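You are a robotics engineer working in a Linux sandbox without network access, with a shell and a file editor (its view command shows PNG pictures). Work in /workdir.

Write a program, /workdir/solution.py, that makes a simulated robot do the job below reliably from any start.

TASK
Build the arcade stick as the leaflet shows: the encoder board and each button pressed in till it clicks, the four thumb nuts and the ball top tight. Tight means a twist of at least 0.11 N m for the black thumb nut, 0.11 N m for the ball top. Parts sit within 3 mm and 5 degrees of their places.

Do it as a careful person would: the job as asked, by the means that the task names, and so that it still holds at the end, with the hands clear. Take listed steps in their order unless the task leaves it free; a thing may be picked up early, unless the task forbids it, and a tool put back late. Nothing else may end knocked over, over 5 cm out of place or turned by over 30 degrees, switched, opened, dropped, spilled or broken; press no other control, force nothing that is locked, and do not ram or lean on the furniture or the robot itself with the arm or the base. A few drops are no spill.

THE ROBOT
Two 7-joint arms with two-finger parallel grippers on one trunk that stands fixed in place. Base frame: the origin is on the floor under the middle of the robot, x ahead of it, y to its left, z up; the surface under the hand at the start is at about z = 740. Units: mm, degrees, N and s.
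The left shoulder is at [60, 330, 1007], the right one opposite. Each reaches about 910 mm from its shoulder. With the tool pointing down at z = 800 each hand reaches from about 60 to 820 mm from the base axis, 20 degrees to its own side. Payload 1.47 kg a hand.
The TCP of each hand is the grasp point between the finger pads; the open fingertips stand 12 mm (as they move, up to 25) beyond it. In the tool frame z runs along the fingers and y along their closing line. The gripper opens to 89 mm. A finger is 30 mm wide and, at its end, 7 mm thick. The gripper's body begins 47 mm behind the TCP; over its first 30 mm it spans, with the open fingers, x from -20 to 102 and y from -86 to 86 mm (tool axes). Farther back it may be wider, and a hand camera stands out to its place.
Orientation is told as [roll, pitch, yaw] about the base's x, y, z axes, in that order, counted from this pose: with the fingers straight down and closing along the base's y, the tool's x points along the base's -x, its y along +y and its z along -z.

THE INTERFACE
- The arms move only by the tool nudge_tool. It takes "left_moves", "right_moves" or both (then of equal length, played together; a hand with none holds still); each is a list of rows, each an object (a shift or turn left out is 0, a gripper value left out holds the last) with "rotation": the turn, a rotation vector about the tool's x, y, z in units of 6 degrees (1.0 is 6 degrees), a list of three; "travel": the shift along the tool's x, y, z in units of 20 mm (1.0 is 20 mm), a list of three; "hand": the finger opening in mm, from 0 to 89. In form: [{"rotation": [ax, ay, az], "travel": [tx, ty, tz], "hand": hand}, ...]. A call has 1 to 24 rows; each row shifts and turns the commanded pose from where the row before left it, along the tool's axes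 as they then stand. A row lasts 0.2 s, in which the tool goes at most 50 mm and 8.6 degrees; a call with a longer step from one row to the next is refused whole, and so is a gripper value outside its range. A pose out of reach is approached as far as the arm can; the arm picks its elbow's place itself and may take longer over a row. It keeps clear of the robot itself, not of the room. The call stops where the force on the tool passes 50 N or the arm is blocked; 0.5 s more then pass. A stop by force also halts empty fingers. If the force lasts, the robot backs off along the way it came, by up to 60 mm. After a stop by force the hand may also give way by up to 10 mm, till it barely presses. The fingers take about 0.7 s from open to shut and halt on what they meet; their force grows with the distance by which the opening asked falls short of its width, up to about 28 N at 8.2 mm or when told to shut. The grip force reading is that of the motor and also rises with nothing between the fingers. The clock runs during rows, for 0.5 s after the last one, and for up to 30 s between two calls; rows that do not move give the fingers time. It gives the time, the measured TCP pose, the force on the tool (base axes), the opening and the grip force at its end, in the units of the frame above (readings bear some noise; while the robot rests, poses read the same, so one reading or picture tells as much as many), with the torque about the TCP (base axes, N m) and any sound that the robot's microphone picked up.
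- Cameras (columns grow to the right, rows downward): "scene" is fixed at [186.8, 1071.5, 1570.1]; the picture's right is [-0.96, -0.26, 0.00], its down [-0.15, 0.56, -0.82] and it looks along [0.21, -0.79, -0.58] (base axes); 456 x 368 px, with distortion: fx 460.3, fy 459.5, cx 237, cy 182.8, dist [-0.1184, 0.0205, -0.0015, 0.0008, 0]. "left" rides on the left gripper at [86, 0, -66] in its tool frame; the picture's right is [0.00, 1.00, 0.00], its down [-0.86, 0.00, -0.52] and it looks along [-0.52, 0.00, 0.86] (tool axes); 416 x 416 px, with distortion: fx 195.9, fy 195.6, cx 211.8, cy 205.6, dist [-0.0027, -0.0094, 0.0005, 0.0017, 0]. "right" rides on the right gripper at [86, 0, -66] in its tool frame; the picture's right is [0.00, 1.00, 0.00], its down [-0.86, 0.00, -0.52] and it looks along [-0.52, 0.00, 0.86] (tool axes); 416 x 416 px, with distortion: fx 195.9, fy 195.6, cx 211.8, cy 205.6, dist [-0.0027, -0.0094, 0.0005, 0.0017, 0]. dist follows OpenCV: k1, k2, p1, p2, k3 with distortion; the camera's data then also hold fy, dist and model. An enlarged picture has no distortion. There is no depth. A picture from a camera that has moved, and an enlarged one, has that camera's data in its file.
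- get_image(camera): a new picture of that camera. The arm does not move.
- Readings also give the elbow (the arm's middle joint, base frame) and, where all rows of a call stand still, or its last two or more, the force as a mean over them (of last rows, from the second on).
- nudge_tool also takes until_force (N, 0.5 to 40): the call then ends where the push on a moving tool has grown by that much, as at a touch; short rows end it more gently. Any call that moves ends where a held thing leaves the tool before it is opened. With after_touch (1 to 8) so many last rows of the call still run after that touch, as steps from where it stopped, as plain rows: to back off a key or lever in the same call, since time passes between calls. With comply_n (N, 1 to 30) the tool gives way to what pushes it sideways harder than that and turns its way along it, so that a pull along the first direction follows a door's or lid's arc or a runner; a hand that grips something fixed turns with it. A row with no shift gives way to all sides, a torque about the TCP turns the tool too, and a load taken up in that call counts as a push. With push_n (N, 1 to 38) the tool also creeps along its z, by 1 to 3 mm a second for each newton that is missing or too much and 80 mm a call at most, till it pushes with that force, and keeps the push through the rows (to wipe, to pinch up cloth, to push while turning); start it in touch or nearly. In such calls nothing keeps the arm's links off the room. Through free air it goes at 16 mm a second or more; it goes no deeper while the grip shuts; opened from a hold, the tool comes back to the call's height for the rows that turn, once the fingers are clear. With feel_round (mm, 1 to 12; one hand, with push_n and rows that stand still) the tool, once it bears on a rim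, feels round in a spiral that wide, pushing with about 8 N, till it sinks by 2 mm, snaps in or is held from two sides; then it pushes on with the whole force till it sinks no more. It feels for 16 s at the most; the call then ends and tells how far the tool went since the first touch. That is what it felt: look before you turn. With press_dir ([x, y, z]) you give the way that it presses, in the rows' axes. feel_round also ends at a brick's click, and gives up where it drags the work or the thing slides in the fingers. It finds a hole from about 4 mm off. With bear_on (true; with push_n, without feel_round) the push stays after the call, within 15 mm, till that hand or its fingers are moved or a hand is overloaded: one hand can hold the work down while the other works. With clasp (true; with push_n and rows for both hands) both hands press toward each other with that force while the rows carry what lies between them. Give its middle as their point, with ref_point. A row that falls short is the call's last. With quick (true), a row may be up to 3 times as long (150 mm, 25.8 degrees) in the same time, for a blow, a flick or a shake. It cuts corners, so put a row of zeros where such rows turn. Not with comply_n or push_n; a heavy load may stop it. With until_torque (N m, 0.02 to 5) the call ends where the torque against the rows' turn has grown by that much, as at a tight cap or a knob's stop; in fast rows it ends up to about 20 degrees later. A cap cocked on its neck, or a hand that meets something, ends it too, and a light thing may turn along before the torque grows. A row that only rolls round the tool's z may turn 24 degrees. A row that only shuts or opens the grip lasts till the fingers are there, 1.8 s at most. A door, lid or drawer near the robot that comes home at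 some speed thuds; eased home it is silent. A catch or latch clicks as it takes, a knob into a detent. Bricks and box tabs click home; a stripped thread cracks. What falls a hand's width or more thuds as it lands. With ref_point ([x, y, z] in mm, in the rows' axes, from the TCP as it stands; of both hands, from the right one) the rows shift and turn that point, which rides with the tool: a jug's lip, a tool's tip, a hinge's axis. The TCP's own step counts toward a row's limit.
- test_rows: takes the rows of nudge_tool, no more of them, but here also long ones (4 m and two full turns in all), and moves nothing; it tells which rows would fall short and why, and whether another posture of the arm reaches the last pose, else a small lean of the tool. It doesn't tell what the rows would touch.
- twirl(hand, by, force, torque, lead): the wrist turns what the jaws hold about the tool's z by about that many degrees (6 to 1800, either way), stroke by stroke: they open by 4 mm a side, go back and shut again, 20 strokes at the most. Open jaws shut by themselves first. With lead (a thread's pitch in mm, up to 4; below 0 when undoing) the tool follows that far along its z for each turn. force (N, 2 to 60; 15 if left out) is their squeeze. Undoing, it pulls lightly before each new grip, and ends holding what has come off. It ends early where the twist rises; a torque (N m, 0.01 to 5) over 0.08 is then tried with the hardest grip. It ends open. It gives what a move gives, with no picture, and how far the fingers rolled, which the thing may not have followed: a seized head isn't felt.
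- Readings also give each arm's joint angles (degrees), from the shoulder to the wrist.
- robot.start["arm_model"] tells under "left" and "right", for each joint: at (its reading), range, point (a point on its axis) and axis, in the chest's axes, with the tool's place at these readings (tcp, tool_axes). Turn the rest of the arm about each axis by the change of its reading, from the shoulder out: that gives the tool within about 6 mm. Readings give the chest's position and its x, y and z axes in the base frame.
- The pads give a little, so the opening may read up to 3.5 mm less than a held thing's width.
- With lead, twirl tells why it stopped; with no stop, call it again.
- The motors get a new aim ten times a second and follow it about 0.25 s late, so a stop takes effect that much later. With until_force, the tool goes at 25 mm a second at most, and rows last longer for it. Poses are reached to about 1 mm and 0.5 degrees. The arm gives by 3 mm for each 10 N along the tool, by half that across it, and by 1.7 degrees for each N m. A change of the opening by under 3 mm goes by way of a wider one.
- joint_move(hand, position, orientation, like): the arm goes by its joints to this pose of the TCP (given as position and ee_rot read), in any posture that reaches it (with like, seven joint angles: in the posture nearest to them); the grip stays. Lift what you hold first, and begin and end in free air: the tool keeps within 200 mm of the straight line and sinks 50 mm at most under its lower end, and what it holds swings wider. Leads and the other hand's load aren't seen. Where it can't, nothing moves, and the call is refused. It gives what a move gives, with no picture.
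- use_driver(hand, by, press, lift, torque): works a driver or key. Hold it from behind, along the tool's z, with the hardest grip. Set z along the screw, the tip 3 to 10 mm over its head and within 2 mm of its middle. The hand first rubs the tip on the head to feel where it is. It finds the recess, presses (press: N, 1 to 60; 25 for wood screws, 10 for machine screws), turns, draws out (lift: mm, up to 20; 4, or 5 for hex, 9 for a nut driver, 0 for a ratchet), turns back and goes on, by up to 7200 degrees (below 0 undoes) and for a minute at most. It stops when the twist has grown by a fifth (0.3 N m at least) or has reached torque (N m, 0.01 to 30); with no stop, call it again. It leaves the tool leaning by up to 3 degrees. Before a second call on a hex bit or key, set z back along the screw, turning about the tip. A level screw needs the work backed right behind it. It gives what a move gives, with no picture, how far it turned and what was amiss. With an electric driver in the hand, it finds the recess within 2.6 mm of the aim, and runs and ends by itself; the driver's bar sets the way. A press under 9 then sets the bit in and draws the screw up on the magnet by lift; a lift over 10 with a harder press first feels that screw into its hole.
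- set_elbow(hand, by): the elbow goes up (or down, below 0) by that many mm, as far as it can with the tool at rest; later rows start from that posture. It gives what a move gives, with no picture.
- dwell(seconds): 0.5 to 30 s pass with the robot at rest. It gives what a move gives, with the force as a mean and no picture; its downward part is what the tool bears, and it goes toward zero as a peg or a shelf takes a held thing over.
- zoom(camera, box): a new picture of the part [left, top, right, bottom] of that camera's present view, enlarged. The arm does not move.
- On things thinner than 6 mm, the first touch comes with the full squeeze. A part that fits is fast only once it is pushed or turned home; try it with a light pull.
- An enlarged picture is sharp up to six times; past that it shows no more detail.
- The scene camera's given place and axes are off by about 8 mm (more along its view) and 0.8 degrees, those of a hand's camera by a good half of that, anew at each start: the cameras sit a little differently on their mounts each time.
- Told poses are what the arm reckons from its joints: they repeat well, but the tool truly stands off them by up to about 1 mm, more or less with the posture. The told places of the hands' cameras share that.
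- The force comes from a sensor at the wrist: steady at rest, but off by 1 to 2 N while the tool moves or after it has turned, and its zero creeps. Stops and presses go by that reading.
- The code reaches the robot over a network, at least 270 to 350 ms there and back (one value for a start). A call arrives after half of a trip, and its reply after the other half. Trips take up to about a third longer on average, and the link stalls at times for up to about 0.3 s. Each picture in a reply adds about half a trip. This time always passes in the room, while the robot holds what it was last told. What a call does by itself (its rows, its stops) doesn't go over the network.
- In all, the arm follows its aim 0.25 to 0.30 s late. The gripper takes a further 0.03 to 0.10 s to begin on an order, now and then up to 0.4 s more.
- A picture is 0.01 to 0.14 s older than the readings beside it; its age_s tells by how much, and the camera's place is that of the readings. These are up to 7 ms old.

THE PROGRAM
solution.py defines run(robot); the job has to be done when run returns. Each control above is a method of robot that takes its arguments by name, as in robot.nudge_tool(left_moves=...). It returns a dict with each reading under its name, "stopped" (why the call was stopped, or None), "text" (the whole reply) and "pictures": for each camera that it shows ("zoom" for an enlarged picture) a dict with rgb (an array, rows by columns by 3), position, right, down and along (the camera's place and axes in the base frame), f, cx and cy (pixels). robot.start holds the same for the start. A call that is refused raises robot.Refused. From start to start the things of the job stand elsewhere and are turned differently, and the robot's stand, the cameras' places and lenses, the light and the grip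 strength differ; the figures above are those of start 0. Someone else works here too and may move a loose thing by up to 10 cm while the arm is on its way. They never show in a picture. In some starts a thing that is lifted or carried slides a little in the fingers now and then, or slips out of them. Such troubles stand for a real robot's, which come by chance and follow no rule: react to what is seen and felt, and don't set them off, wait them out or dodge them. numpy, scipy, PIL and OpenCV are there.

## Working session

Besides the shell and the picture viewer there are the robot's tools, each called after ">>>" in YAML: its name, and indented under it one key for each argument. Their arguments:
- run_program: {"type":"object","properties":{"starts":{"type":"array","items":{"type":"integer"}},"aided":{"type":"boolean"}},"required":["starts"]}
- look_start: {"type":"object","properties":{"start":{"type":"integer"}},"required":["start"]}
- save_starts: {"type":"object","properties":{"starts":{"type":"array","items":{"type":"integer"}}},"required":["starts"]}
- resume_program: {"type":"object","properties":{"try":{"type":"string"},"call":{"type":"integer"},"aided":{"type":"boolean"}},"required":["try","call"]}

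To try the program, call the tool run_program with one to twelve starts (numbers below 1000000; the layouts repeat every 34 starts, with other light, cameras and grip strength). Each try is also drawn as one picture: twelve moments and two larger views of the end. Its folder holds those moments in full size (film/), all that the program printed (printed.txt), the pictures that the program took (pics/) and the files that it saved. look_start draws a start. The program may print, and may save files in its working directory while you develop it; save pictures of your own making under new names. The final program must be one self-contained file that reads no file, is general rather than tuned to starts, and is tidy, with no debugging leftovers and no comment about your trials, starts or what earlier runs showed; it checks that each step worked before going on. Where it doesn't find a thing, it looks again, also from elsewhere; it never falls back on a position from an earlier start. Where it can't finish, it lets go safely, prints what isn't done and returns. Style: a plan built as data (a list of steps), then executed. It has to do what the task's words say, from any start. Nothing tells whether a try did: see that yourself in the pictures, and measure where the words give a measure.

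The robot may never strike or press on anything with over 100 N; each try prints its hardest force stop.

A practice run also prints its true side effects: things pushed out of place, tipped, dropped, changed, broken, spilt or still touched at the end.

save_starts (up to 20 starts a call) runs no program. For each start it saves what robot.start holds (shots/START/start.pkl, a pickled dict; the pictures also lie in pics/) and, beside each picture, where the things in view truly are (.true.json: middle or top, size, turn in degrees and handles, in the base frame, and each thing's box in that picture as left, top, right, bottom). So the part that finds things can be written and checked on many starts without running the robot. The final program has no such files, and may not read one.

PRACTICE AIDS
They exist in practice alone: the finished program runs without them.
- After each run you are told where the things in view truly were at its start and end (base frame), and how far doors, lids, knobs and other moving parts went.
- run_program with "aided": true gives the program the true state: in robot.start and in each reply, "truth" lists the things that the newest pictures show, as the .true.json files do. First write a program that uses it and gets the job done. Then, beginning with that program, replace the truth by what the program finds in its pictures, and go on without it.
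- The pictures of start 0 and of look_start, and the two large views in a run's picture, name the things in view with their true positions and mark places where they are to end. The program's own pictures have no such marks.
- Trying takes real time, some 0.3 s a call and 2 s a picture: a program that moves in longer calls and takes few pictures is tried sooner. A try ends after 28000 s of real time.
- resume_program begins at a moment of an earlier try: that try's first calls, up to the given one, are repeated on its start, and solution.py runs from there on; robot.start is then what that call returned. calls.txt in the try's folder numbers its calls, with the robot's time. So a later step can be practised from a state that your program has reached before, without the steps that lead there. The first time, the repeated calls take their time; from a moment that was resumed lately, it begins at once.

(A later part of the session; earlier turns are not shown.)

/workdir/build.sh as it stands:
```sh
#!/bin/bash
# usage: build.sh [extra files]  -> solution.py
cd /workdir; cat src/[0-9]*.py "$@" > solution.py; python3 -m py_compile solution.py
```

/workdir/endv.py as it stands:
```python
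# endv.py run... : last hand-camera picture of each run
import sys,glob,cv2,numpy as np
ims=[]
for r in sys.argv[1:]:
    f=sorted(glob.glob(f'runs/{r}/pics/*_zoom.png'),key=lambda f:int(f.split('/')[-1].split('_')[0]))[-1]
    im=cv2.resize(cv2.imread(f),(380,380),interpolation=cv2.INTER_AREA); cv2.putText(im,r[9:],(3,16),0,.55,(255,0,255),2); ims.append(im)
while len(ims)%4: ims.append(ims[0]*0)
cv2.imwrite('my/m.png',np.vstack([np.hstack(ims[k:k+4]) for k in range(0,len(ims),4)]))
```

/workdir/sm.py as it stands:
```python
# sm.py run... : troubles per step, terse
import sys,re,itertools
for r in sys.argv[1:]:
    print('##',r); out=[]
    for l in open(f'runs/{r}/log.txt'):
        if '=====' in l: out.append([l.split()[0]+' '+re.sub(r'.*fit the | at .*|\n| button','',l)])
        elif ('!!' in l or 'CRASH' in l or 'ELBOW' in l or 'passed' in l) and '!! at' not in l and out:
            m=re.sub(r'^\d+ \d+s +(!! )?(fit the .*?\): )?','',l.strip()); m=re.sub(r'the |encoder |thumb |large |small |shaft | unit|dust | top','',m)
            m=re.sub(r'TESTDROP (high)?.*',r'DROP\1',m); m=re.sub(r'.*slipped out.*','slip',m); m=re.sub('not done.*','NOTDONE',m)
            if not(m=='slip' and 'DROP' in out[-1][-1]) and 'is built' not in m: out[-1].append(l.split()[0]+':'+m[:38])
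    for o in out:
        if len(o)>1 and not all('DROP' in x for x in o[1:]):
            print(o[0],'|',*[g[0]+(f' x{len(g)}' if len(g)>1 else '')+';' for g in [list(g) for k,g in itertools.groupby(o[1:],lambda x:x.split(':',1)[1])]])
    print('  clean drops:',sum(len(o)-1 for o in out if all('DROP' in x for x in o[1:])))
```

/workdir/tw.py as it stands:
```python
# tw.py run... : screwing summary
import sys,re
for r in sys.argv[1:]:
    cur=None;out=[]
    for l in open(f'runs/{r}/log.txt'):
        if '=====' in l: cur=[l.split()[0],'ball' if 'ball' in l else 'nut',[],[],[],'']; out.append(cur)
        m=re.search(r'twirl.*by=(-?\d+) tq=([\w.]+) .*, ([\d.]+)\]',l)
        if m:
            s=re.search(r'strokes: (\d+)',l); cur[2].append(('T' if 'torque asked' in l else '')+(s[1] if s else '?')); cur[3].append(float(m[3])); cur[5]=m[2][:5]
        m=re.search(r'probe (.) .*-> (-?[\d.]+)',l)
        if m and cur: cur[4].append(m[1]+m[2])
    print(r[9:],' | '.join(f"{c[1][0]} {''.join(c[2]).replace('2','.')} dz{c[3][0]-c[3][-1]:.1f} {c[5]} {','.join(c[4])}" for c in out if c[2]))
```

```bash
cd /workdir && sed -n 395,424p runs/sim5/log.txt | cut -c1-200; sed -n 446,500p runs/sim5/log.txt | cut -c1-200
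```

```text
870 1886s inspect L <black dust [286.   -4.8 764.5] t0 0.97> -> <black dust [286.   -4.9 764. ] t0 0.96> TRUE[washer [0.  0.1 0. ] t0] 
870 1886s best_grasp L <black dust [286.   -4.9 764. ] t0 1.00> -> G([286.   -4.9 784.5]y60.0t0 c0.0 gap5.6 o53)  
872 1892s feel L [286.   -4.9 792.5]y60.0t0 -> 0.00  at [-0. -0.  0.] F[0.0, 0.0, 0.0] j3=0
873 1892s still (v873) [-0.1 -0.2  0. ] 0.91
875 1895s feel L [286.   -4.9 784.5]y60.0t0 -> 0.00  at [-0. -0.  0.] F[0.0, 0.0, 0.0] j3=0
876 1896s take L <black dust [286.   -4.9 764. ] t0 1.00> 42 -> None  o=42.0
877 1898s > carry L [429.  183.  883.5]y60.0t0
879 1903s in_fingers v879 <black dust [429.1 183.  863. ] t0 1.00> -> <black dust [429.  182.8 862.8] t0 0.95> TRUE[washer [-0.  -0.1 -0.2] t0] 
880 1905s feel L [429.  183.  873.5]y60.0t0 -> 0.00  at [ 0. -0.  0.] F[0.0, 0.0, 0.0] j3=0
883 1913s feel L [429. 183. 834.]y60.0t0 -> 0.00  at [ 0. -0.  0.] F[0.0, 0.0, 0.0] j3=0
890 1921s inspect L <black dust [429.1 183.  810. ] t0 1.00> -> <black dust [428.9 183.1 810. ] t0 0.65> TRUE[sleeve [ -0.3  -0.1 -11. ] t0] TRUE[washer [-0.1  0.2  0. ] t0] 
892 1923s > move_case [433.  104.9 806. ]y-0.0t0
892 1923s ===== fit the ball top at (-4, 78) cpu 89
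896 1928s with_hole (v894,v896) <red ball [329.  -86.9 768.3] t0 0.99> -> None  
896 1928s inspect L <red ball [328.8 -87.  768.3] t0 1.00> -> <red ball [329.  -86.9 768.3] t0 0.99> TRUE[top [0.  0.1 0.1] t25] 
896 1928s best_grasp L <red ball [329.  -86.9 768.3] t0 1.00> -> G([329.  -86.9 783.9]y60.0t0 c0.0 gap9.4 o46)  
898 1934s feel L [329.  -86.9 813.9]y60.0t0 -> 0.00  at [ 0. -0.  0.] F[0.0, 0.0, 0.0] j3=0
899 1934s still (v899) [-0.2 -0.3  0. ] 0.95
901 1938s feel L [329.  -86.9 783.9]y60.0t0 -> 0.00  at [-0. -0.  0.] F[0.0, 0.0, 0.0] j3=0
902 1940s take L <red ball [329.  -86.9 768.3] t0 1.00> 34.60 -> None  o=34.6
903 1941s > carry L [429.1 182.9 895.1]y150.0t0
906 1949s in_fingers v906 <red ball [429.1 182.9 879.5] t0 1.00> -> <red ball [429.3 182.8 879.2] t0 0.99> TRUE[top [ 0.1 -0.1 -0.2] t25] 
907 1952s feel L [429.1 182.9 885.1]y150.0t0 -> 0.01  at [-0. -0.  0.] F[0.0, 0.0, 0.0] j3=0
909 1955s feel L [429.1 182.9 874.7]y150.0t0 -> -0.00  at [-0.  0. -0.] F[0.0, 0.0, 0.0] j3=0
910 1965s    twirl  by=97 tq=0.16 j3=0.0 j7=-105.0 [429.06, 182.94, 874.47]
912 1977s    twirl  by=210 tq=0.16 j3=0.0 j7=-105.0 [429.06, 182.94, 873.89]
914 1989s    twirl  by=210 tq=0.16 j3=0.0 j7=-105.0 [429.06, 182.94, 873.3]
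916 2001s    twirl  by=210 tq=0.16 j3=0.0 j7=-105.0 [429.06, 182.94, 872.72]
918 2014s    twirl  by=210 tq=0.16 j3=0.0 j7=-105.0 [429.06, 182.94, 872.14]
920 2026s    twirl  by=210 tq=0.16 j3=0.0 j7=-105.0 [429.06, 182.94, 871.55]
967 2242s > scan -3.95 77.94 290.00
973 2248s with_hole (v971,v973) <red ball [429.  182.8 826.3] t0 0.94> -> None  
973 2248s inspect L <red ball [428.9 182.7 826.3] t0 0.71> -> <red ball [429.  182.8 826.3] t0 0.94> TRUE[sleeve [-0.2 -0.3  5.3] t0] TRUE[washer [-0.  -0.1 16.3] t0] TRUE[top [-0.  -0.   0.1] t25] 
975 2251s with_hole (v975) <red ball [429.  182.8 826.3] t0 1.00> -> None  
977 2254s with_hole (v977) <red ball [429.  182.8 826.3] t0 1.00> -> None  
979 2257s with_hole (v979) <red ball [429.  182.8 826.3] t0 1.00> -> None  
981 2260s with_hole (v981) <red ball [429.  182.8 826.3] t0 1.00> -> None  
981 2260s best_grasp L <red ball [429.  182.8 826.3] t0 1.00> -> G([429.  182.8 841.9]y-150.0t0 c0.1 gap7.6 o46)  
984 2266s feel L [429.  182.8 871.9]y-150.0t0 -> 0.00  at [ 0. -0.  0.] F[0.0, 0.0, 0.0] j3=0
985 2266s still (v985) [0.3 0.2 0. ] 0.95
987 2270s feel L [429.  182.8 841.9]y-150.0t0 -> 0.00  at [-0. -0.  0.] F[0.0, 0.0, 0.0] j3=0
988 2272s take L <red ball [429.  182.8 826.3] t0 1.00> 34.60 -> None  o=34.6
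989 2273s > look_under L
989 2273s > carry L [413.  -94.4 796. ]y-180.0t0
1000 2298s in_fingers v1000 <red ball [ 413. -110.  946.] t90 1.00> -> <red ball [ 413.  -110.1  945.7] t90 1.00> TRUE[top [ 0.   0.  -0.3] t67] 
1002 2301s with_hole (v1002) <red ball [ 413. -110.  946.] t90 1.00> -> <red ball [ 413. -110.  946.] t67 1.00> TRUE[top [-0.   0.1 -0. ] t67] 
1003 2304s > set_down L
1003 2304s > carry L [414.  -84.4 812.5]y87.9t25
1012 2327s feel L [414.  -84.4 796.5]y87.9t25 -> -0.00  at [ 0. -0. -0.] F[0.0, 0.0, 0.0] j3=0
1014 2331s feel L [414.  -84.4 774.5]y87.9t25 -> 8.10  at [0.  0.  8.1] F[0.0, 0.0, 0.0] j3=0
1020 2338s with_hole (v1018,v1020) <red ball [407.9 -86.9 768.3] t0 0.99> -> None  
1020 2338s inspect L <red ball [408.  -87.  768.4] t0 1.00> -> <red ball [407.9 -86.9 768.3] t0 0.99> TRUE[top [-0.   0.1 -0. ] t1] 
1022 2340s with_hole (v1022) <red ball [407.9 -86.9 768.3] t0 1.00> -> None  
1024 2343s with_hole (v1024) <red ball [407.9 -86.9 768.3] t0 1.00> -> None  
1026 2346s with_hole (v1026) <red ball [407.9 -86.9 768.3] t0 1.00> -> None  
1028 2349s with_hole (v1028) <red ball [407.9 -86.9 768.3] t0 1.00> -> None  
1028 2349s best_grasp L <red ball [407.9 -86.9 768.3] t0 1.00> -> G([407.9 -86.9 783.9]y-135.0t0 c0.1 gap3.8 o46)  
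1030 2355s feel L [407.9 -86.9 813.9]y-135.0t0 -> 0.00  at [-0.  0.  0.] F[0.0, 0.0, 0.0] j3=0
1031 2355s still (v1031) [0.1 0.  0. ] 0.97
1033 2360s feel L [407.9 -86.9 783.9]y-135.0t0 -> 0.00  at [0. 0. 0.] F[0.0, 0.0, 0.0] j3=0
1034 2361s take L <red ball [407.9 -86.9 768.3] t0 1.00> 34.60 -> None  o=34.6
1035 2363s > look_under L
1035 2363s > carry L [413.  -94.4 796. ]y-180.0t0
1045 2384s in_fingers v1045 <red ball [ 413. -110.  946.] t90 1.00> -> <red ball [ 412.9 -110.   945.7] t90 1.00> TRUE[top [ 0.   0.  -0.3] t91] 
1047 2387s with_hole (v1047) <red ball [ 413. -110.  946.] t90 1.00> -> <red ball [ 413. -110.  946.] t91 1.00> TRUE[top [ 0.1 -0.  -0. ] t91] 
1048 2389s > carry L [429.1 182.8 895.1]y156.6t0
1058 2413s in_fingers v1058 <red ball [429.1 182.8 879.5] t0 1.00> -> <red ball [429.2 182.8 879.4] t0 0.99> TRUE[top [ 0.2 -0.1 -0.1] t1] 
1059 2415s feel L [429.1 182.8 885.1]y156.6t0 -> 0.01  at [0. 0. 0.] F[0.0, 0.0, 0.0] j3=0
1062 2420s feel L [429.1 182.8 874.7]y156.6t0 -> 1.72  at [0.  0.  1.7] F[0.0, 0.0, 0.0] j3=0
1063 2429s    twirl  by=103 tq=0.16 j3=0.0 j7=-105.0 [429.13, 182.81, 876.17]
1065 2441s    twirl  by=210 tq=0.16 j3=0.0 j7=-105.0 [429.13, 182.81, 875.59]
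1067 2454s    twirl  by=210 tq=0.16 j3=0.0 j7=-105.0 [429.13, 182.81, 875.0]
1069 2466s    twirl  by=210 tq=0.16 j3=0.0 j7=-105.0 [429.13, 182.81, 874.42]
1071 2478s    twirl  by=210 tq=0.16 j3=0.0 j7=-105.0 [429.13, 182.81, 873.84]
1073 2490s    twirl  by=210 tq=0.16 j3=0.0 j7=-105.0 [429.13, 182.81, 873.25]
1075 2502s    twirl  by=210 tq=0.16 j3=0.0 j7=-105.0 [429.13, 182.81, 872.67]
1077 2515s    twirl  by=210 tq=0.16 j3=0.0 j7=-105.0 [429.13, 182.81, 872.09]
1079 2527s    twirl  by=210 tq=0.16 j3=0.0 j7=-105.0 [429.13, 182.81, 871.5]
1081 2539s    twirl  by=210 tq=0.16 j3=0.0 j7=-105.0 [429.13, 182.81, 870.92]
1083 2551s    twirl stopped: the twist at the wrist rose to the torque asked for by=210 tq=0.16 j3=0.0 j7=-5.0 [429.13, 182.81, 870.61]
1089 2560s feel L [429.1 182.8 892.8]y153.3t0 -> 3.81  at [0.  0.  3.8] F[0.0, 0.0, 0.0] j3=0
1089 2560s probe L [429.1 182.8 872.5] 9 -> -0.19  
1092 2563s > move_case [433.  104.9 806. ]y-0.0t0
1092 2563s > recover 
1094 2567s !! the arcade stick is built
```

```bash
cd /workdir && ./build.sh dbg.py
```

```text
(no output)
```

>>> run_program:
  starts: [38,40,42,43,44,46,48,50,56,66,67,73]
  aided: false

```text
start 38: the program ran to its end; ended at 2403 s after 962 calls; force stops 0; side effects: none; picture: runs/036_start38/film.png
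truly, at the start (base frame, mm): lever unit middle [413.0, -256.0, 797.0], turned 19.0 degrees; button panel middle [408.0, 395.0, 774.0], turned 0.0 degrees; shaft sleeve middle [417.0, -195.0, 767.0], turned 4.0 degrees; dust washer middle [286.0, -5.0, 764.0], turned -90.0 degrees; encoder board middle [597.0, -188.0, 754.0], turned -16.0 degrees; black thumb nut middle [402.0, 290.0, 758.0], turned 94.0 degrees; black thumb nut middle [334.0, 284.0, 758.0], turned 93.0 degrees; black thumb nut middle [560.0, -44.0, 758.0], turned 57.0 degrees; black thumb nut middle [239.0, 200.0, 758.0], turned -4.0 degrees; large button middle [240.0, -73.0, 764.0], turned 170.0 degrees; large button middle [340.0, -219.0, 764.0], turned -29.0 degrees; large button middle [252.0, -137.0, 764.0], turned -133.0 degrees; large button middle [491.0, -324.0, 753.0], turned 21.0 degrees; large button middle [495.0, -231.0, 764.0], turned 123.0 degrees; large button middle [272.0, 91.0, 764.0], turned 53.0 degrees; large button middle [270.0, -196.0, 764.0], turned -112.0 degrees
truly, at the end (base frame, mm): lever unit middle [428.0, 183.0, 802.0], turned 1.0 degrees; button panel middle [432.0, 105.0, 807.0], turned -90.0 degrees; shaft sleeve middle [427.0, 183.0, 821.0], turned 2.0 degrees; dust washer middle [428.0, 184.0, 810.0], turned -90.0 degrees; encoder board middle [431.0, 63.0, 767.0], turned 90.0 degrees; black thumb nut middle [359.0, 223.0, 816.0], turned 91.0 degrees; black thumb nut middle [358.0, -13.0, 816.0], turned -62.0 degrees; black thumb nut middle [504.0, -13.0, 816.0], turned -102.0 degrees; black thumb nut middle [505.0, 223.0, 816.0], turned -60.0 degrees; large button middle [432.0, 119.0, 804.0], turned 156.0 degrees; large button middle [393.0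, 120.0, 804.0], turned -27.0 degrees; large button middle [407.0, 83.0, 804.0], turned -130.0 degrees; large button middle [446.0, 82.0, 804.0], turned 14.0 degrees; large button middle [406.0, 46.0, 804.0], turned 125.0 degrees; large button middle [445.0, 45.0, 804.0], turned 49.0 degrees; large button middle [400.0, 9.0, 804.0], turned -109.0 degrees

start 40: the program ran to its end; ended at 2440 s after 950 calls; force stops 0; side effects: none; picture: runs/036_start40/film.png
truly, at the start (base frame, mm): lever unit middle [533.0, -100.0, 797.0], turned -90.0 degrees; button panel middle [408.0, 395.0, 774.0], turned 0.0 degrees; shaft sleeve middle [494.0, -148.0, 767.0], turned -46.0 degrees; dust washer middle [286.0, -5.0, 764.0], turned -90.0 degrees; encoder board middle [569.0, -208.0, 758.0], turned -64.0 degrees; black thumb nut middle [477.0, 292.0, 758.0], turned -112.0 degrees; black thumb nut middle [228.0, 200.0, 747.0], turned -124.0 degrees; black thumb nut middle [227.0, 318.0, 747.0], turned -56.0 degrees; black thumb nut middle [247.0, 266.0, 758.0], turned -16.0 degrees; large button middle [471.0, -199.0, 764.0], turned 119.0 degrees; large button middle [381.0, -337.0, 753.0], turned -166.0 degrees; large button middle [273.0, -138.0, 764.0], turned -142.0 degrees; large button middle [480.0, -334.0, 753.0], turned -46.0 degrees; large button middle [264.0, -292.0, 764.0], turned 147.0 degrees; large button middle [448.0, -83.0, 764.0], turned 146.0 degrees; large button middle [371.0, -72.0, 764.0], turned -97.0 degrees
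truly, at the end (base frame, mm): lever unit middle [429.0, 183.0, 802.0], turned 1.0 degrees; button panel middle [433.0, 105.0, 807.0], turned -90.0 degrees; shaft sleeve middle [429.0, 183.0, 821.0], turned -44.0 degrees; dust washer middle [428.0, 183.0, 810.0], turned -90.0 degrees; encoder board middle [433.0, 63.0, 767.0], turned -90.0 degrees; black thumb nut middle [506.0, -13.0, 816.0], turned -165.0 degrees; black thumb nut middle [506.0, 223.0, 816.0], turned 158.0 degrees; black thumb nut middle [360.0, -13.0, 816.0], turned -75.0 degrees; black thumb nut middle [360.0, 223.0, 816.0], turned -61.0 degrees; large button middle [394.0, 119.0, 804.0], turned 123.0 degrees; large button middle [433.0, 119.0, 804.0], turned -170.0 degrees; large button middle [408.0, 82.0, 804.0], turned -148.0 degrees; large button middle [447.0, 82.0, 804.0], turned -50.0 degrees; large button middle [448.0, 45.0, 804.0], turned 144.0 degrees; large button middle [409.0, 45.0, 804.0], turned 159.0 degrees; large button middle [403.0, 8.0, 804.0], turned -108.0 degrees

start 42: the program ran to its end; ended at 2171 s after 828 calls; force stops 0; side effects: none; picture: runs/036_start42/film.png
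truly, at the start (base frame, mm): lever unit middle [580.0, -126.0, 797.0], turned -65.0 degrees; button panel middle [458.0, 345.0, 774.0], turned 0.0 degrees; shaft sleeve middle [518.0, -149.0, 767.0], turned 40.0 degrees; dust washer middle [336.0, -55.0, 764.0], turned -90.0 degrees; encoder board middle [563.0, -204.0, 759.0], turned -5.0 degrees; black thumb nut middle [375.0, 87.0, 758.0], turned -122.0 degrees; black thumb nut middle [303.0, 297.0, 758.0], turned 49.0 degrees; black thumb nut middle [492.0, -109.0, 758.0], turned -120.0 degrees; black thumb nut middle [421.0, -138.0, 758.0], turned -9.0 degrees; large button middle [443.0, -231.0, 764.0], turned -139.0 degrees; large button middle [309.0, -154.0, 764.0], turned -50.0 degrees; large button middle [290.0, 16.0, 764.0], turned -147.0 degrees; large button middle [426.0, -377.0, 753.0], turned 21.0 degrees; large button middle [686.0, -189.0, 753.0], turned 26.0 degrees; large button middle [602.0, 10.0, 764.0], turned 69.0 degrees; large button middle [644.0, -256.0, 753.0], turned 75.0 degrees
truly, at the end (base frame, mm): lever unit middle [478.0, 133.0, 802.0], turned -89.0 degrees; button panel middle [481.0, 55.0, 807.0], turned -90.0 degrees; shaft sleeve middle [478.0, 133.0, 821.0], turned 41.0 degrees; dust washer middle [478.0, 132.0, 810.0], turned -90.0 degrees; encoder board middle [482.0, 13.0, 767.0], turned 90.0 degrees; black thumb nut middle [555.0, 173.0, 816.0], turned 152.0 degrees; black thumb nut middle [409.0, 173.0, 816.0], turned 71.0 degrees; black thumb nut middle [409.0, -63.0, 816.0], turned 179.0 degrees; black thumb nut middle [555.0, -63.0, 816.0], turned -50.0 degrees; large button middle [442.0, 69.0, 804.0], turned -140.0 degrees; large button middle [481.0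, 69.0, 804.0], turned -49.0 degrees; large button middle [456.0, 32.0, 804.0], turned -149.0 degrees; large button middle [495.0, 32.0, 804.0], turned 19.0 degrees; large button middle [495.0, -5.0, 804.0], turned 34.0 degrees; large button middle [456.0, -5.0, 804.0], turned 6.0 degrees; large button middle [450.0, -42.0, 804.0], turned 81.0 degrees

start 43: the program ran to its end; ended at 2677 s after 1005 calls; force stops 0; side effects: none; picture: runs/036_start43/film.png
truly, at the start (base frame, mm): lever unit middle [323.0, -138.0, 797.0], turned -174.0 degrees; button panel middle [408.0, 345.0, 774.0], turned 0.0 degrees; shaft sleeve middle [308.0, -259.0, 767.0], turned -172.0 degrees; dust washer middle [286.0, -55.0, 764.0], turned -90.0 degrees; encoder board middle [559.0, -124.0, 759.0], turned 90.0 degrees; black thumb nut middle [296.0, 120.0, 758.0], turned 129.0 degrees; black thumb nut middle [384.0, -122.0, 758.0], turned 133.0 degrees; black thumb nut middle [220.0, 152.0, 747.0], turned -9.0 degrees; black thumb nut middle [565.0, 46.0, 758.0], turned -76.0 degrees; large button middle [254.0, -250.0, 764.0], turned 91.0 degrees; large button middle [303.0, -204.0, 764.0], turned 175.0 degrees; large button middle [359.0, -385.0, 753.0], turned -124.0 degrees; large button middle [256.0, -137.0, 764.0], turned -45.0 degrees; large button middle [401.0, -233.0, 764.0], turned -127.0 degrees; large button middle [290.0, -386.0, 755.0], turned -162.0 degrees; large button middle [402.0, -176.0, 764.0], turned 67.0 degrees
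truly, at the end (base frame, mm): lever unit middle [427.0, 134.0, 802.0], turned -179.0 degrees; button panel middle [431.0, 56.0, 807.0], turned -90.0 degrees; shaft sleeve middle [428.0, 134.0, 821.0], turned -173.0 degrees; dust washer middle [427.0, 134.0, 810.0], turned -89.0 degrees; encoder board middle [431.0, 14.0, 767.0], turned 90.0 degrees; black thumb nut middle [359.0, 174.0, 816.0], turned 51.0 degrees; black thumb nut middle [504.0, -62.0, 816.0], turned 123.0 degrees; black thumb nut middle [505.0, 174.0, 816.0], turned -57.0 degrees; black thumb nut middle [358.0, -62.0, 816.0], turned 10.0 degrees; large button middle [431.0, 70.0, 804.0], turned 109.0 degrees; large button middle [392.0, 71.0, 804.0], turned 176.0 degrees; large button middle [406.0, 33.0, 804.0], turned -108.0 degrees; large button middle [445.0, 33.0, 804.0], turned -45.0 degrees; large button middle [406.0, -4.0, 804.0], turned -123.0 degrees; large button middle [445.0, -4.0, 804.0], turned 4.0 degrees; large button middle [439.0, -41.0, 804.0], turned 67.0 degrees

start 44: the program ran to its end; ended at 2461 s after 962 calls; force stops 0; side effects: none; picture: runs/036_start44/film.png
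truly, at the start (base frame, mm): lever unit middle [583.0, -150.0, 797.0], turned -90.0 degrees; button panel middle [458.0, 345.0, 774.0], turned 0.0 degrees; shaft sleeve middle [385.0, -197.0, 767.0], turned -34.0 degrees; dust washer middle [336.0, -55.0, 764.0], turned -90.0 degrees; encoder board middle [626.0, -226.0, 754.0], turned -20.0 degrees; black thumb nut middle [316.0, 76.0, 758.0], turned -112.0 degrees; black thumb nut middle [376.0, 11.0, 758.0], turned -77.0 degrees; black thumb nut middle [372.0, 85.0, 758.0], turned -10.0 degrees; black thumb nut middle [323.0, 112.0, 758.0], turned -173.0 degrees; large button middle [260.0, -225.0, 755.0], turned 109.0 degrees; large button middle [332.0, -229.0, 764.0], turned 71.0 degrees; large button middle [455.0, -269.0, 764.0], turned 69.0 degrees; large button middle [425.0, -155.0, 764.0], turned -1.0 degrees; large button middle [448.0, -212.0, 764.0], turned 0.0 degrees; large button middle [387.0, -377.0, 753.0], turned 134.0 degrees; large button middle [322.0, -387.0, 755.0], turned 171.0 degrees
truly, at the end (base frame, mm): lever unit middle [478.0, 133.0, 802.0], turned -89.0 degrees; button panel middle [481.0, 55.0, 807.0], turned -90.0 degrees; shaft sleeve middle [478.0, 133.0, 821.0], turned -33.0 degrees; dust washer middle [477.0, 133.0, 810.0], turned -90.0 degrees; encoder board middle [482.0, 13.0, 767.0], turned 90.0 degrees; black thumb nut middle [409.0, 173.0, 816.0], turned -117.0 degrees; black thumb nut middle [555.0, 173.0, 816.0], turned -145.0 degrees; black thumb nut middle [409.0, -63.0, 816.0], turned -12.0 degrees; black thumb nut middle [555.0, -63.0, 816.0], turned 58.0 degrees; large button middle [481.0, 69.0, 804.0], turned 123.0 degrees; large button middle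 [442.0, 69.0, 804.0], turned 58.0 degrees; large button middle [495.0, 32.0, 804.0], turned 70.0 degrees; large button middle [456.0, 32.0, 804.0], turned -3.0 degrees; large button middle [456.0, -5.0, 804.0], turned 3.0 degrees; large button middle [495.0, -5.0, 804.0], turned 133.0 degrees; large button middle [489.0, -42.0, 804.0], turned -17.0 degrees

start 46: the program ran to its end; ended at 2466 s after 956 calls; force stops 0; side effects: none; picture: runs/036_start46/film.png
truly, at the start (base frame, mm): lever unit middle [583.0, -150.0, 797.0], turned -90.0 degrees; button panel middle [458.0, 345.0, 774.0], turned 0.0 degrees; shaft sleeve middle [281.0, 117.0, 756.0], turned 53.0 degrees; dust washer middle [336.0, -55.0, 764.0], turned -90.0 degrees; encoder board middle [632.0, -331.0, 753.0], turned -132.0 degrees; black thumb nut middle [276.0, -49.0, 747.0], turned -69.0 degrees; black thumb nut middle [419.0, 220.0, 758.0], turned -28.0 degrees; black thumb nut middle [489.0, 218.0, 758.0], turned 136.0 degrees; black thumb nut middle [314.0, 235.0, 758.0], turned 98.0 degrees; large button middle [609.0, 6.0, 764.0], turned 84.0 degrees; large button middle [302.0, -197.0, 764.0], turned 23.0 degrees; large button middle [444.0, -281.0, 764.0], turned -86.0 degrees; large button middle [316.0, -289.0, 764.0], turned 157.0 degrees; large button middle [321.0, -371.0, 753.0], turned -151.0 degrees; large button middle [430.0, -191.0, 764.0], turned 93.0 degrees; large button middle [378.0, -179.0, 764.0], turned 29.0 degrees
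truly, at the end (base frame, mm): lever unit middle [480.0, 133.0, 802.0], turned -89.0 degrees; button panel middle [484.0, 54.0, 807.0], turned -90.0 degrees; shaft sleeve middle [479.0, 133.0, 821.0], turned 64.0 degrees; dust washer middle [480.0, 132.0, 810.0], turned -90.0 degrees; encoder board middle [483.0, 13.0, 767.0], turned -90.0 degrees; black thumb nut middle [411.0, 173.0, 816.0], turned 120.0 degrees; black thumb nut middle [557.0, 173.0, 816.0], turned -144.0 degrees; black thumb nut middle [410.0, -63.0, 816.0], turned 119.0 degrees; black thumb nut middle [556.0, -63.0, 816.0], turned 77.0 degrees; large button middle [484.0, 68.0, 804.0], turned 113.0 degrees; large button middle [445.0, 68.0, 804.0], turned 7.0 degrees; large button middle [498.0, 31.0, 804.0], turned -79.0 degrees; large button middle [459.0, 31.0, 804.0], turned -147.0 degrees; large button middle [498.0, -6.0, 804.0], turned -145.0 degrees; large button middle [459.0, -6.0, 804.0], turned 96.0 degrees; large button middle [492.0, -43.0, 804.0], turned 26.0 degrees

start 48: the program ran to its end; ended at 2713 s after 1091 calls; force stops 0; side effects: none; picture: runs/036_start48/film.png
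truly, at the start (base frame, mm): lever unit middle [447.0, -152.0, 797.0], turned 65.0 degrees; button panel middle [408.0, 395.0, 774.0], turned 0.0 degrees; shaft sleeve middle [274.0, -137.0, 767.0], turned -31.0 degrees; dust washer middle [286.0, -5.0, 764.0], turned -90.0 degrees; encoder board middle [621.0, -267.0, 748.0], turned 131.0 degrees; black thumb nut middle [242.0, 11.0, 758.0], turned -102.0 degrees; black thumb nut middle [576.0, 119.0, 758.0], turned -59.0 degrees; black thumb nut middle [210.0, -139.0, 747.0], turned -162.0 degrees; black thumb nut middle [206.0, 228.0, 747.0], turned -103.0 degrees; large button middle [527.0, -274.0, 764.0], turned 104.0 degrees; large button middle [345.0, -172.0, 764.0], turned 66.0 degrees; large button middle [239.0, -80.0, 764.0], turned -96.0 degrees; large button middle [428.0, -284.0, 764.0], turned 147.0 degrees; large button middle [574.0, -179.0, 764.0], turned -80.0 degrees; large button middle [559.0, 16.0, 764.0], turned -64.0 degrees; large button middle [457.0, -81.0, 764.0], turned -33.0 degrees
truly, at the end (base frame, mm): lever unit middle [428.0, 183.0, 802.0], turned 91.0 degrees; button panel middle [432.0, 105.0, 807.0], turned -90.0 degrees; shaft sleeve middle [428.0, 183.0, 821.0], turned -20.0 degrees; dust washer middle [427.0, 183.0, 810.0], turned -89.0 degrees; encoder board middle [432.0, 63.0, 767.0], turned 91.0 degrees; black thumb nut middle [359.0, 223.0, 816.0], turned 161.0 degrees; black thumb nut middle [506.0, -13.0, 816.0], turned 50.0 degrees; black thumb nut middle [360.0, -13.0, 816.0], turned -47.0 degrees; black thumb nut middle [505.0, 223.0, 816.0], turned -153.0 degrees; large button middle [393.0, 118.0, 804.0], turned 96.0 degrees; large button middle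 [432.0, 119.0, 804.0], turned 33.0 degrees; large button middle [446.0, 82.0, 804.0], turned -92.0 degrees; large button middle [407.0, 81.0, 804.0], turned 149.0 degrees; large button middle [446.0, 45.0, 804.0], turned -79.0 degrees; large button middle [407.0, 44.0, 804.0], turned -79.0 degrees; large button middle [441.0, 8.0, 804.0], turned -31.0 degrees

start 50: the program ran to its end; ended at 2274 s after 878 calls; force stops 0; side effects: none; picture: runs/036_start50/film.png
truly, at the start (base frame, mm): lever unit middle [331.0, -253.0, 797.0], turned -169.0 degrees; button panel middle [408.0, 345.0, 774.0], turned 0.0 degrees; shaft sleeve middle [244.0, -155.0, 767.0], turned 91.0 degrees; dust washer middle [286.0, -55.0, 764.0], turned -90.0 degrees; encoder board middle [538.0, -339.0, 756.0], turned -144.0 degrees; black thumb nut middle [559.0, 110.0, 758.0], turned 165.0 degrees; black thumb nut middle [223.0, -125.0, 747.0], turned 122.0 degrees; black thumb nut middle [240.0, 68.0, 758.0], turned 58.0 degrees; black thumb nut middle [558.0, 204.0, 758.0], turned 176.0 degrees; large button middle [363.0, -176.0, 764.0], turned 101.0 degrees; large button middle [299.0, 29.0, 764.0], turned 5.0 degrees; large button middle [559.0, -153.0, 764.0], turned -103.0 degrees; large button middle [432.0, -298.0, 764.0], turned -22.0 degrees; large button middle [612.0, -257.0, 753.0], turned 166.0 degrees; large button middle [470.0, -133.0, 764.0], turned -179.0 degrees; large button middle [363.0, -374.0, 753.0], turned -173.0 degrees
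truly, at the end (base frame, mm): lever unit middle [427.0, 133.0, 802.0], turned -179.0 degrees; button panel middle [431.0, 55.0, 807.0], turned -90.0 degrees; shaft sleeve middle [427.0, 133.0, 821.0], turned 92.0 degrees; dust washer middle [427.0, 133.0, 810.0], turned -89.0 degrees; encoder board middle [432.0, 13.0, 767.0], turned -89.0 degrees; black thumb nut middle [358.0, 173.0, 816.0], turned -85.0 degrees; black thumb nut middle [505.0, -62.0, 816.0], turned 66.0 degrees; black thumb nut middle [359.0, -63.0, 816.0], turned -43.0 degrees; black thumb nut middle [504.0, 174.0, 816.0], turned -60.0 degrees; large button middle [431.0, 69.0, 804.0], turned 73.0 degrees; large button middle [392.0, 69.0, 804.0], turned -3.0 degrees; large button middle [445.0, 32.0, 804.0], turned -102.0 degrees; large button middle [406.0, 32.0, 804.0], turned -22.0 degrees; large button middle [407.0, -5.0, 804.0], turned -137.0 degrees; large button middle [446.0, -5.0, 804.0], turned -178.0 degrees; large button middle [440.0, -42.0, 804.0], turned -169.0 degrees

start 56: the program ran to its end; ended at 2451 s after 936 calls; force stops 0; side effects: none; picture: runs/036_start56/film.png
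truly, at the start (base frame, mm): lever unit middle [533.0, -100.0, 797.0], turned -90.0 degrees; button panel middle [408.0, 395.0, 774.0], turned 0.0 degrees; shaft sleeve middle [256.0, 272.0, 767.0], turned 168.0 degrees; dust washer middle [286.0, -5.0, 764.0], turned -90.0 degrees; encoder board middle [412.0, -299.0, 755.0], turned -122.0 degrees; black thumb nut middle [549.0, 188.0, 758.0], turned -108.0 degrees; black thumb nut middle [459.0, 269.0, 758.0], turned -176.0 degrees; black thumb nut middle [268.0, 397.0, 758.0], turned 130.0 degrees; black thumb nut middle [330.0, -140.0, 758.0], turned 170.0 degrees; large button middle [380.0, -78.0, 764.0], turned -80.0 degrees; large button middle [456.0, -164.0, 764.0], turned -45.0 degrees; large button middle [572.0, -299.0, 764.0], turned 175.0 degrees; large button middle [610.0, -175.0, 753.0], turned 148.0 degrees; large button middle [250.0, -176.0, 764.0], turned -169.0 degrees; large button middle [281.0, -62.0, 764.0], turned 31.0 degrees; large button middle [286.0, -243.0, 764.0], turned -125.0 degrees
truly, at the end (base frame, mm): lever unit middle [427.0, 183.0, 802.0], turned -89.0 degrees; button panel middle [431.0, 105.0, 807.0], turned -90.0 degrees; shaft sleeve middle [427.0, 183.0, 821.0], turned 170.0 degrees; dust washer middle [427.0, 183.0, 810.0], turned -89.0 degrees; black thumb nut middle [359.0, -13.0, 816.0], turned -35.0 degrees; black thumb nut middle [505.0, -13.0, 816.0], turned -171.0 degrees; black thumb nut middle [504.0, 223.0, 816.0], turned 89.0 degrees; black thumb nut middle [358.0, 223.0, 816.0], turned -162.0 degrees; large button middle [431.0, 119.0, 804.0], turned -69.0 degrees; large button middle [392.0, 118.0, 804.0], turned -43.0 degrees; large button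 middle [406.0, 81.0, 804.0], turned 169.0 degrees; large button middle [445.0, 82.0, 804.0], turned 146.0 degrees; large button middle [445.0, 45.0, 804.0], turned -169.0 degrees; large button middle [406.0, 44.0, 804.0], turned 31.0 degrees; large button middle [400.0, 7.0, 804.0], turned -123.0 degrees; large button middle [439.0, 8.0, 804.0], turned 120.0 degrees

start 66: the program ran to its end; ended at 3509 s after 1153 calls; force stops 0; side effects: none; picture: runs/036_start66/film.png
truly, at the start (base frame, mm): lever unit middle [501.0, -85.0, 797.0], turned 70.0 degrees; button panel middle [408.0, 395.0, 774.0], turned 0.0 degrees; shaft sleeve middle [562.0, 88.0, 767.0], turned 26.0 degrees; dust washer middle [286.0, -5.0, 764.0], turned -90.0 degrees; encoder board middle [543.0, -169.0, 759.0], turned -173.0 degrees; black thumb nut middle [226.0, 291.0, 747.0], turned -28.0 degrees; black thumb nut middle [257.0, 217.0, 758.0], turned 33.0 degrees; black thumb nut middle [205.0, -125.0, 747.0], turned 107.0 degrees; large button middle [601.0, -268.0, 753.0], turned -120.0 degrees; large button middle [508.0, -329.0, 753.0], turned -8.0 degrees; large button middle [486.0, -260.0, 764.0], turned 34.0 degrees; large button middle [558.0, 22.0, 764.0], turned -155.0 degrees; large button middle [415.0, -324.0, 753.0], turned -47.0 degrees; large button middle [274.0, -291.0, 764.0], turned 131.0 degrees; large button middle [312.0, 110.0, 764.0], turned 34.0 degrees; large button middle [405.0, -265.0, 764.0], turned -42.0 degrees
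truly, at the end (base frame, mm): lever unit middle [429.0, 183.0, 802.0], turned 1.0 degrees; button panel middle [434.0, 104.0, 807.0], turned -90.0 degrees; shaft sleeve middle [429.0, 183.0, 821.0], turned 22.0 degrees; dust washer middle [429.0, 183.0, 810.0], turned -91.0 degrees; encoder board middle [433.0, 63.0, 767.0], turned -90.0 degrees; black thumb nut middle [361.0, -13.0, 816.0], turned -18.0 degrees; black thumb nut middle [507.0, -12.0, 816.0], turned -145.0 degrees; black thumb nut middle [359.0, 223.0, 816.0], turned 31.0 degrees; black thumb nut middle [505.0, 224.0, 816.0], turned -117.0 degrees; large button middle [434.0, 118.0, 804.0], turned -120.0 degrees; large button middle [395.0, 118.0, 804.0], turned -13.0 degrees; large button middle [448.0, 82.0, 804.0], turned 35.0 degrees; large button middle [409.0, 81.0, 804.0], turned -171.0 degrees; large button middle [409.0, 44.0, 804.0], turned -45.0 degrees; large button middle [448.0, 45.0, 804.0], turned 130.0 degrees; large button middle [403.0, 7.0, 804.0], turned 36.0 degrees

start 67: the program ran to its end; ended at 2300 s after 901 calls; force stops 0; side effects: none; picture: runs/036_start67/film.png
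truly, at the start (base frame, mm): lever unit middle [615.0, -280.0, 786.0], turned 28.0 degrees; button panel middle [408.0, 395.0, 774.0], turned 0.0 degrees; shaft sleeve middle [338.0, -158.0, 767.0], turned -146.0 degrees; dust washer middle [286.0, -5.0, 764.0], turned -90.0 degrees; encoder board middle [536.0, -225.0, 765.0], turned -90.0 degrees; black thumb nut middle [228.0, 333.0, 747.0], turned 89.0 degrees; black thumb nut middle [227.0, 45.0, 747.0], turned -103.0 degrees; black thumb nut middle [511.0, -80.0, 758.0], turned 178.0 degrees; black thumb nut middle [395.0, 284.0, 758.0], turned 178.0 degrees; large button middle [332.0, -92.0, 764.0], turned -75.0 degrees; large button middle [221.0, -237.0, 755.0], turned 92.0 degrees; large button middle [468.0, -66.0, 764.0], turned 110.0 degrees; large button middle [295.0, -301.0, 764.0], turned 27.0 degrees; large button middle [252.0, -176.0, 764.0], turned 173.0 degrees; large button middle [457.0, -198.0, 764.0], turned 122.0 degrees; large button middle [470.0, -259.0, 764.0], turned -173.0 degrees
truly, at the end (base frame, mm): lever unit middle [427.0, 183.0, 802.0], turned 1.0 degrees; button panel middle [431.0, 104.0, 807.0], turned -90.0 degrees; shaft sleeve middle [427.0, 183.0, 821.0], turned -148.0 degrees; dust washer middle [427.0, 182.0, 810.0], turned -90.0 degrees; encoder board middle [432.0, 63.0, 767.0], turned -90.0 degrees; black thumb nut middle [358.0, 223.0, 816.0], turned 120.0 degrees; black thumb nut middle [504.0, 223.0, 816.0], turned 32.0 degrees; black thumb nut middle [359.0, -13.0, 816.0], turned 155.0 degrees; black thumb nut middle [505.0, -13.0, 816.0], turned 63.0 degrees; large button middle [392.0, 118.0, 804.0], turned -80.0 degrees; large button middle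 [431.0, 118.0, 804.0], turned 101.0 degrees; large button middle [406.0, 81.0, 804.0], turned 109.0 degrees; large button middle [445.0, 81.0, 804.0], turned 79.0 degrees; large button middle [445.0, 44.0, 804.0], turned 167.0 degrees; large button middle [406.0, 44.0, 804.0], turned 120.0 degrees; large button middle [439.0, 7.0, 804.0], turned -167.0 degrees

start 73: the program ran to its end; ended at 2439 s after 1022 calls; force stops 0; side effects: none; picture: runs/036_start73/film.png
truly, at the start (base frame, mm): lever unit middle [529.0, -130.0, 797.0], turned -166.0 degrees; button panel middle [408.0, 395.0, 774.0], turned 0.0 degrees; shaft sleeve middle [325.0, 163.0, 767.0], turned -85.0 degrees; dust washer middle [286.0, -5.0, 764.0], turned -90.0 degrees; encoder board middle [608.0, -182.0, 749.0], turned 80.0 degrees; black thumb nut middle [416.0, 284.0, 758.0], turned 65.0 degrees; black thumb nut middle [203.0, 333.0, 747.0], turned -158.0 degrees; black thumb nut middle [315.0, 295.0, 758.0], turned 52.0 degrees; black thumb nut middle [239.0, -70.0, 758.0], turned 127.0 degrees; large button middle [560.0, 47.0, 764.0], turned 61.0 degrees; large button middle [601.0, -288.0, 753.0], turned 26.0 degrees; large button middle [265.0, 93.0, 764.0], turned -23.0 degrees; large button middle [478.0, -212.0, 764.0], turned 179.0 degrees; large button middle [412.0, -269.0, 764.0], turned 36.0 degrees; large button middle [319.0, -203.0, 764.0], turned 17.0 degrees; large button middle [208.0, -229.0, 755.0], turned 127.0 degrees
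truly, at the end (base frame, mm): lever unit middle [427.0, 184.0, 802.0], turned -178.0 degrees; button panel middle [432.0, 106.0, 807.0], turned -89.0 degrees; shaft sleeve middle [427.0, 184.0, 821.0], turned -82.0 degrees; dust washer middle [427.0, 183.0, 810.0], turned -89.0 degrees; encoder board middle [432.0, 64.0, 767.0], turned 91.0 degrees; black thumb nut middle [358.0, 223.0, 816.0], turned 107.0 degrees; black thumb nut middle [506.0, -11.0, 816.0], turned 163.0 degrees; black thumb nut middle [360.0, -13.0, 816.0], turned 51.0 degrees; black thumb nut middle [504.0, 225.0, 816.0], turned 57.0 degrees; large button middle [393.0, 120.0, 804.0], turned 101.0 degrees; large button middle [432.0, 120.0, 804.0], turned 31.0 degrees; large button middle [447.0, 83.0, 804.0], turned -23.0 degrees; large button middle [408.0, 83.0, 804.0], turned 169.0 degrees; large button middle [408.0, 46.0, 804.0], turned 35.0 degrees; large button middle [447.0, 46.0, 804.0], turned 13.0 degrees; large button middle [442.0, 9.0, 804.0], turned 142.0 degrees
```

```bash
cd /workdir; for r in runs/036_*; do echo "== $r snaps $(grep -c 'heard: snap' $r/log.txt)"; tail -n 12 $r/printed.txt | cut -c1-160; done
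```

```text
== runs/036_start38 snaps 11
== runs/036_start40 snaps 11
== runs/036_start42 snaps 11
== runs/036_start43 snaps 11
== runs/036_start44 snaps 11
== runs/036_start46 snaps 11
== runs/036_start48 snaps 11
== runs/036_start50 snaps 11
== runs/036_start56 snaps 11
== runs/036_start66 snaps 11
== runs/036_start67 snaps 11
== runs/036_start73 snaps 11
```

```bash
cd /workdir && export OMP_NUM_THREADS=1 OPENBLAS_NUM_THREADS=1; R=$(ls runs | grep '^036_'); python3 sm.py $R | cut -c1-200; python3 tw.py $R | cut -c1-220; python3 endv.py $R
```

```text
## 036_start38
113 button panel | 146:panel is not between hands x3;
  clean drops: 0
## 036_start40
  clean drops: 0
## 036_start42
  clean drops: 0
## 036_start43
567 yellow large | 601:button has slid in fingers;
768 small | 775:button is no longer where it was seen;
819 shaft sleeve | 871:fingers did not close on sleeve;
  clean drops: 0
## 036_start44
686 green large | 696:fingers met something beside button;
  clean drops: 0
## 036_start46
  clean drops: 0
## 036_start48
116 button panel | 149:panel is not between hands;
321 thumb nut | 342:nut has slid in fingers;
  clean drops: 0
## 036_start50
  clean drops: 0
## 036_start56
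485 red large | 498:slip; 512:button is no longer where it was seen;
  clean drops: 0
## 036_start66
279 button panel | 311:panel is not between hands;
  clean drops: 0
## 036_start67
  clean drops: 0
## 036_start73
665 yellow large | 673:button is no longer where it was seen;
  clean drops: 0
38 n ...........T3 dz3.6 0.16 R0.20 | n ...........T3 dz2.4 0.16 R0.00 | n ...........5T. dz3.6 0.145 L-0.20 | n ...........T. dz3.6 0.16 L-0.10 | b ..........T3 dz5.3 0.16 L0.05
40 n ...........T3 dz3.6 0.16 R0.10 | n ...........T3 dz5.0 0.16 L0.00 | n ...........5T. dz3.2 0.145 R-0.20 | n ...........3T. dz4.0 0.145 L-0.10 | b ...........T3 dz4.9 0.16 R0.35
42 n ..........T3 dz3.4 0.16 L-0.50 | n ...........T3 dz3.7 0.16 R-0.10 | n ..........T4 dz4.1 0.16 R0.20 | n ...........T3 dz4.2 0.16 L-0.20 | b ..........T3 dz5.9 0.16 L-0.15
43 n ............3T4 dz5.0 0.145 L-0.20 | n ...........33T. dz2.4 0.13 L-0.30 | n .............333T. dz4.6 0.13 L0.00 | n ...........333T. dz3.9 0.13 L-0.10 | b ...........T3 dz5.0 0.16 R-0.05
44 n ...........T. dz3.1 0.16 L0.20 | n ...........T3 dz3.9 0.16 R0.00 | n ..........T3 dz3.5 0.16 R-0.10 | n ...........5T. dz3.8 0.145 L0.00 | b ...........T3 dz5.9 0.16 R0.25
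46 n ............3T. dz4.7 0.145 L-0.30 | n ...........T4 dz3.5 0.16 R-0.20 | n ...........433T. dz3.8 0.13 L-0.10 | n ...........T3 dz3.8 0.16 L0.10 | b ..........T3 dz6.1 0.16 L0.05
48 n ...........T3 dz3.9 0.16 L-0.20 | n ...........T3 dz3.5 0.16 L0.30 | n ...........T5 dz5.1 0.16 R-0.10 | n ...........T. dz3.5 0.16 L0.10 | b ..........T3 dz5.5 0.16 L0.45
50 n ..............T. dz4.2 0.16 L0.10 | n ...........T3 dz3.4 0.16 L-0.10 | n ...........4T. dz3.5 0.145 L0.10 | n ...........T. dz3.8 0.16 L-0.10 | b ...........T3 dz5.3 0.16 R0.05
56 n ...........T3 dz4.0 0.16 L0.10 | n ...........T3 dz3.9 0.16 L0.20 | n ...........3T. dz4.2 0.145 L0.20 | n ..........3T. dz4.9 0.145 L0.20 | b ..........T3 dz5.5 0.16 L0.35
66 n ...........T3 dz4.2 0.16 R0.00 | n ...........T3 dz2.7 0.16 L0.10 | n ...........T3 dz3.6 0.16 R0.00 | n ..........T3 dz3.5 0.16 L0.20 | b ..........T3 dz6.0 0.16 L0.25
67 n ...........T3 dz3.5 0.16 R-0.10 | n ...........T3 dz3.3 0.16 L0.00 | n ..........T3 dz3.3 0.16 L-0.20 | n ...........T. dz3.4 0.16 L-0.10 | b ...........T3 dz4.7 0.16 R-0.05
73 n ...........T3 dz3.4 0.16 L-0.20 | n ...........T3 dz3.5 0.16 L-0.30 | n ...........T. dz3.2 0.16 L0.00 | n ...........T. dz3.1 0.16 L-0.20 | b ..........T3 dz4.9 0.16 L0.15
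```

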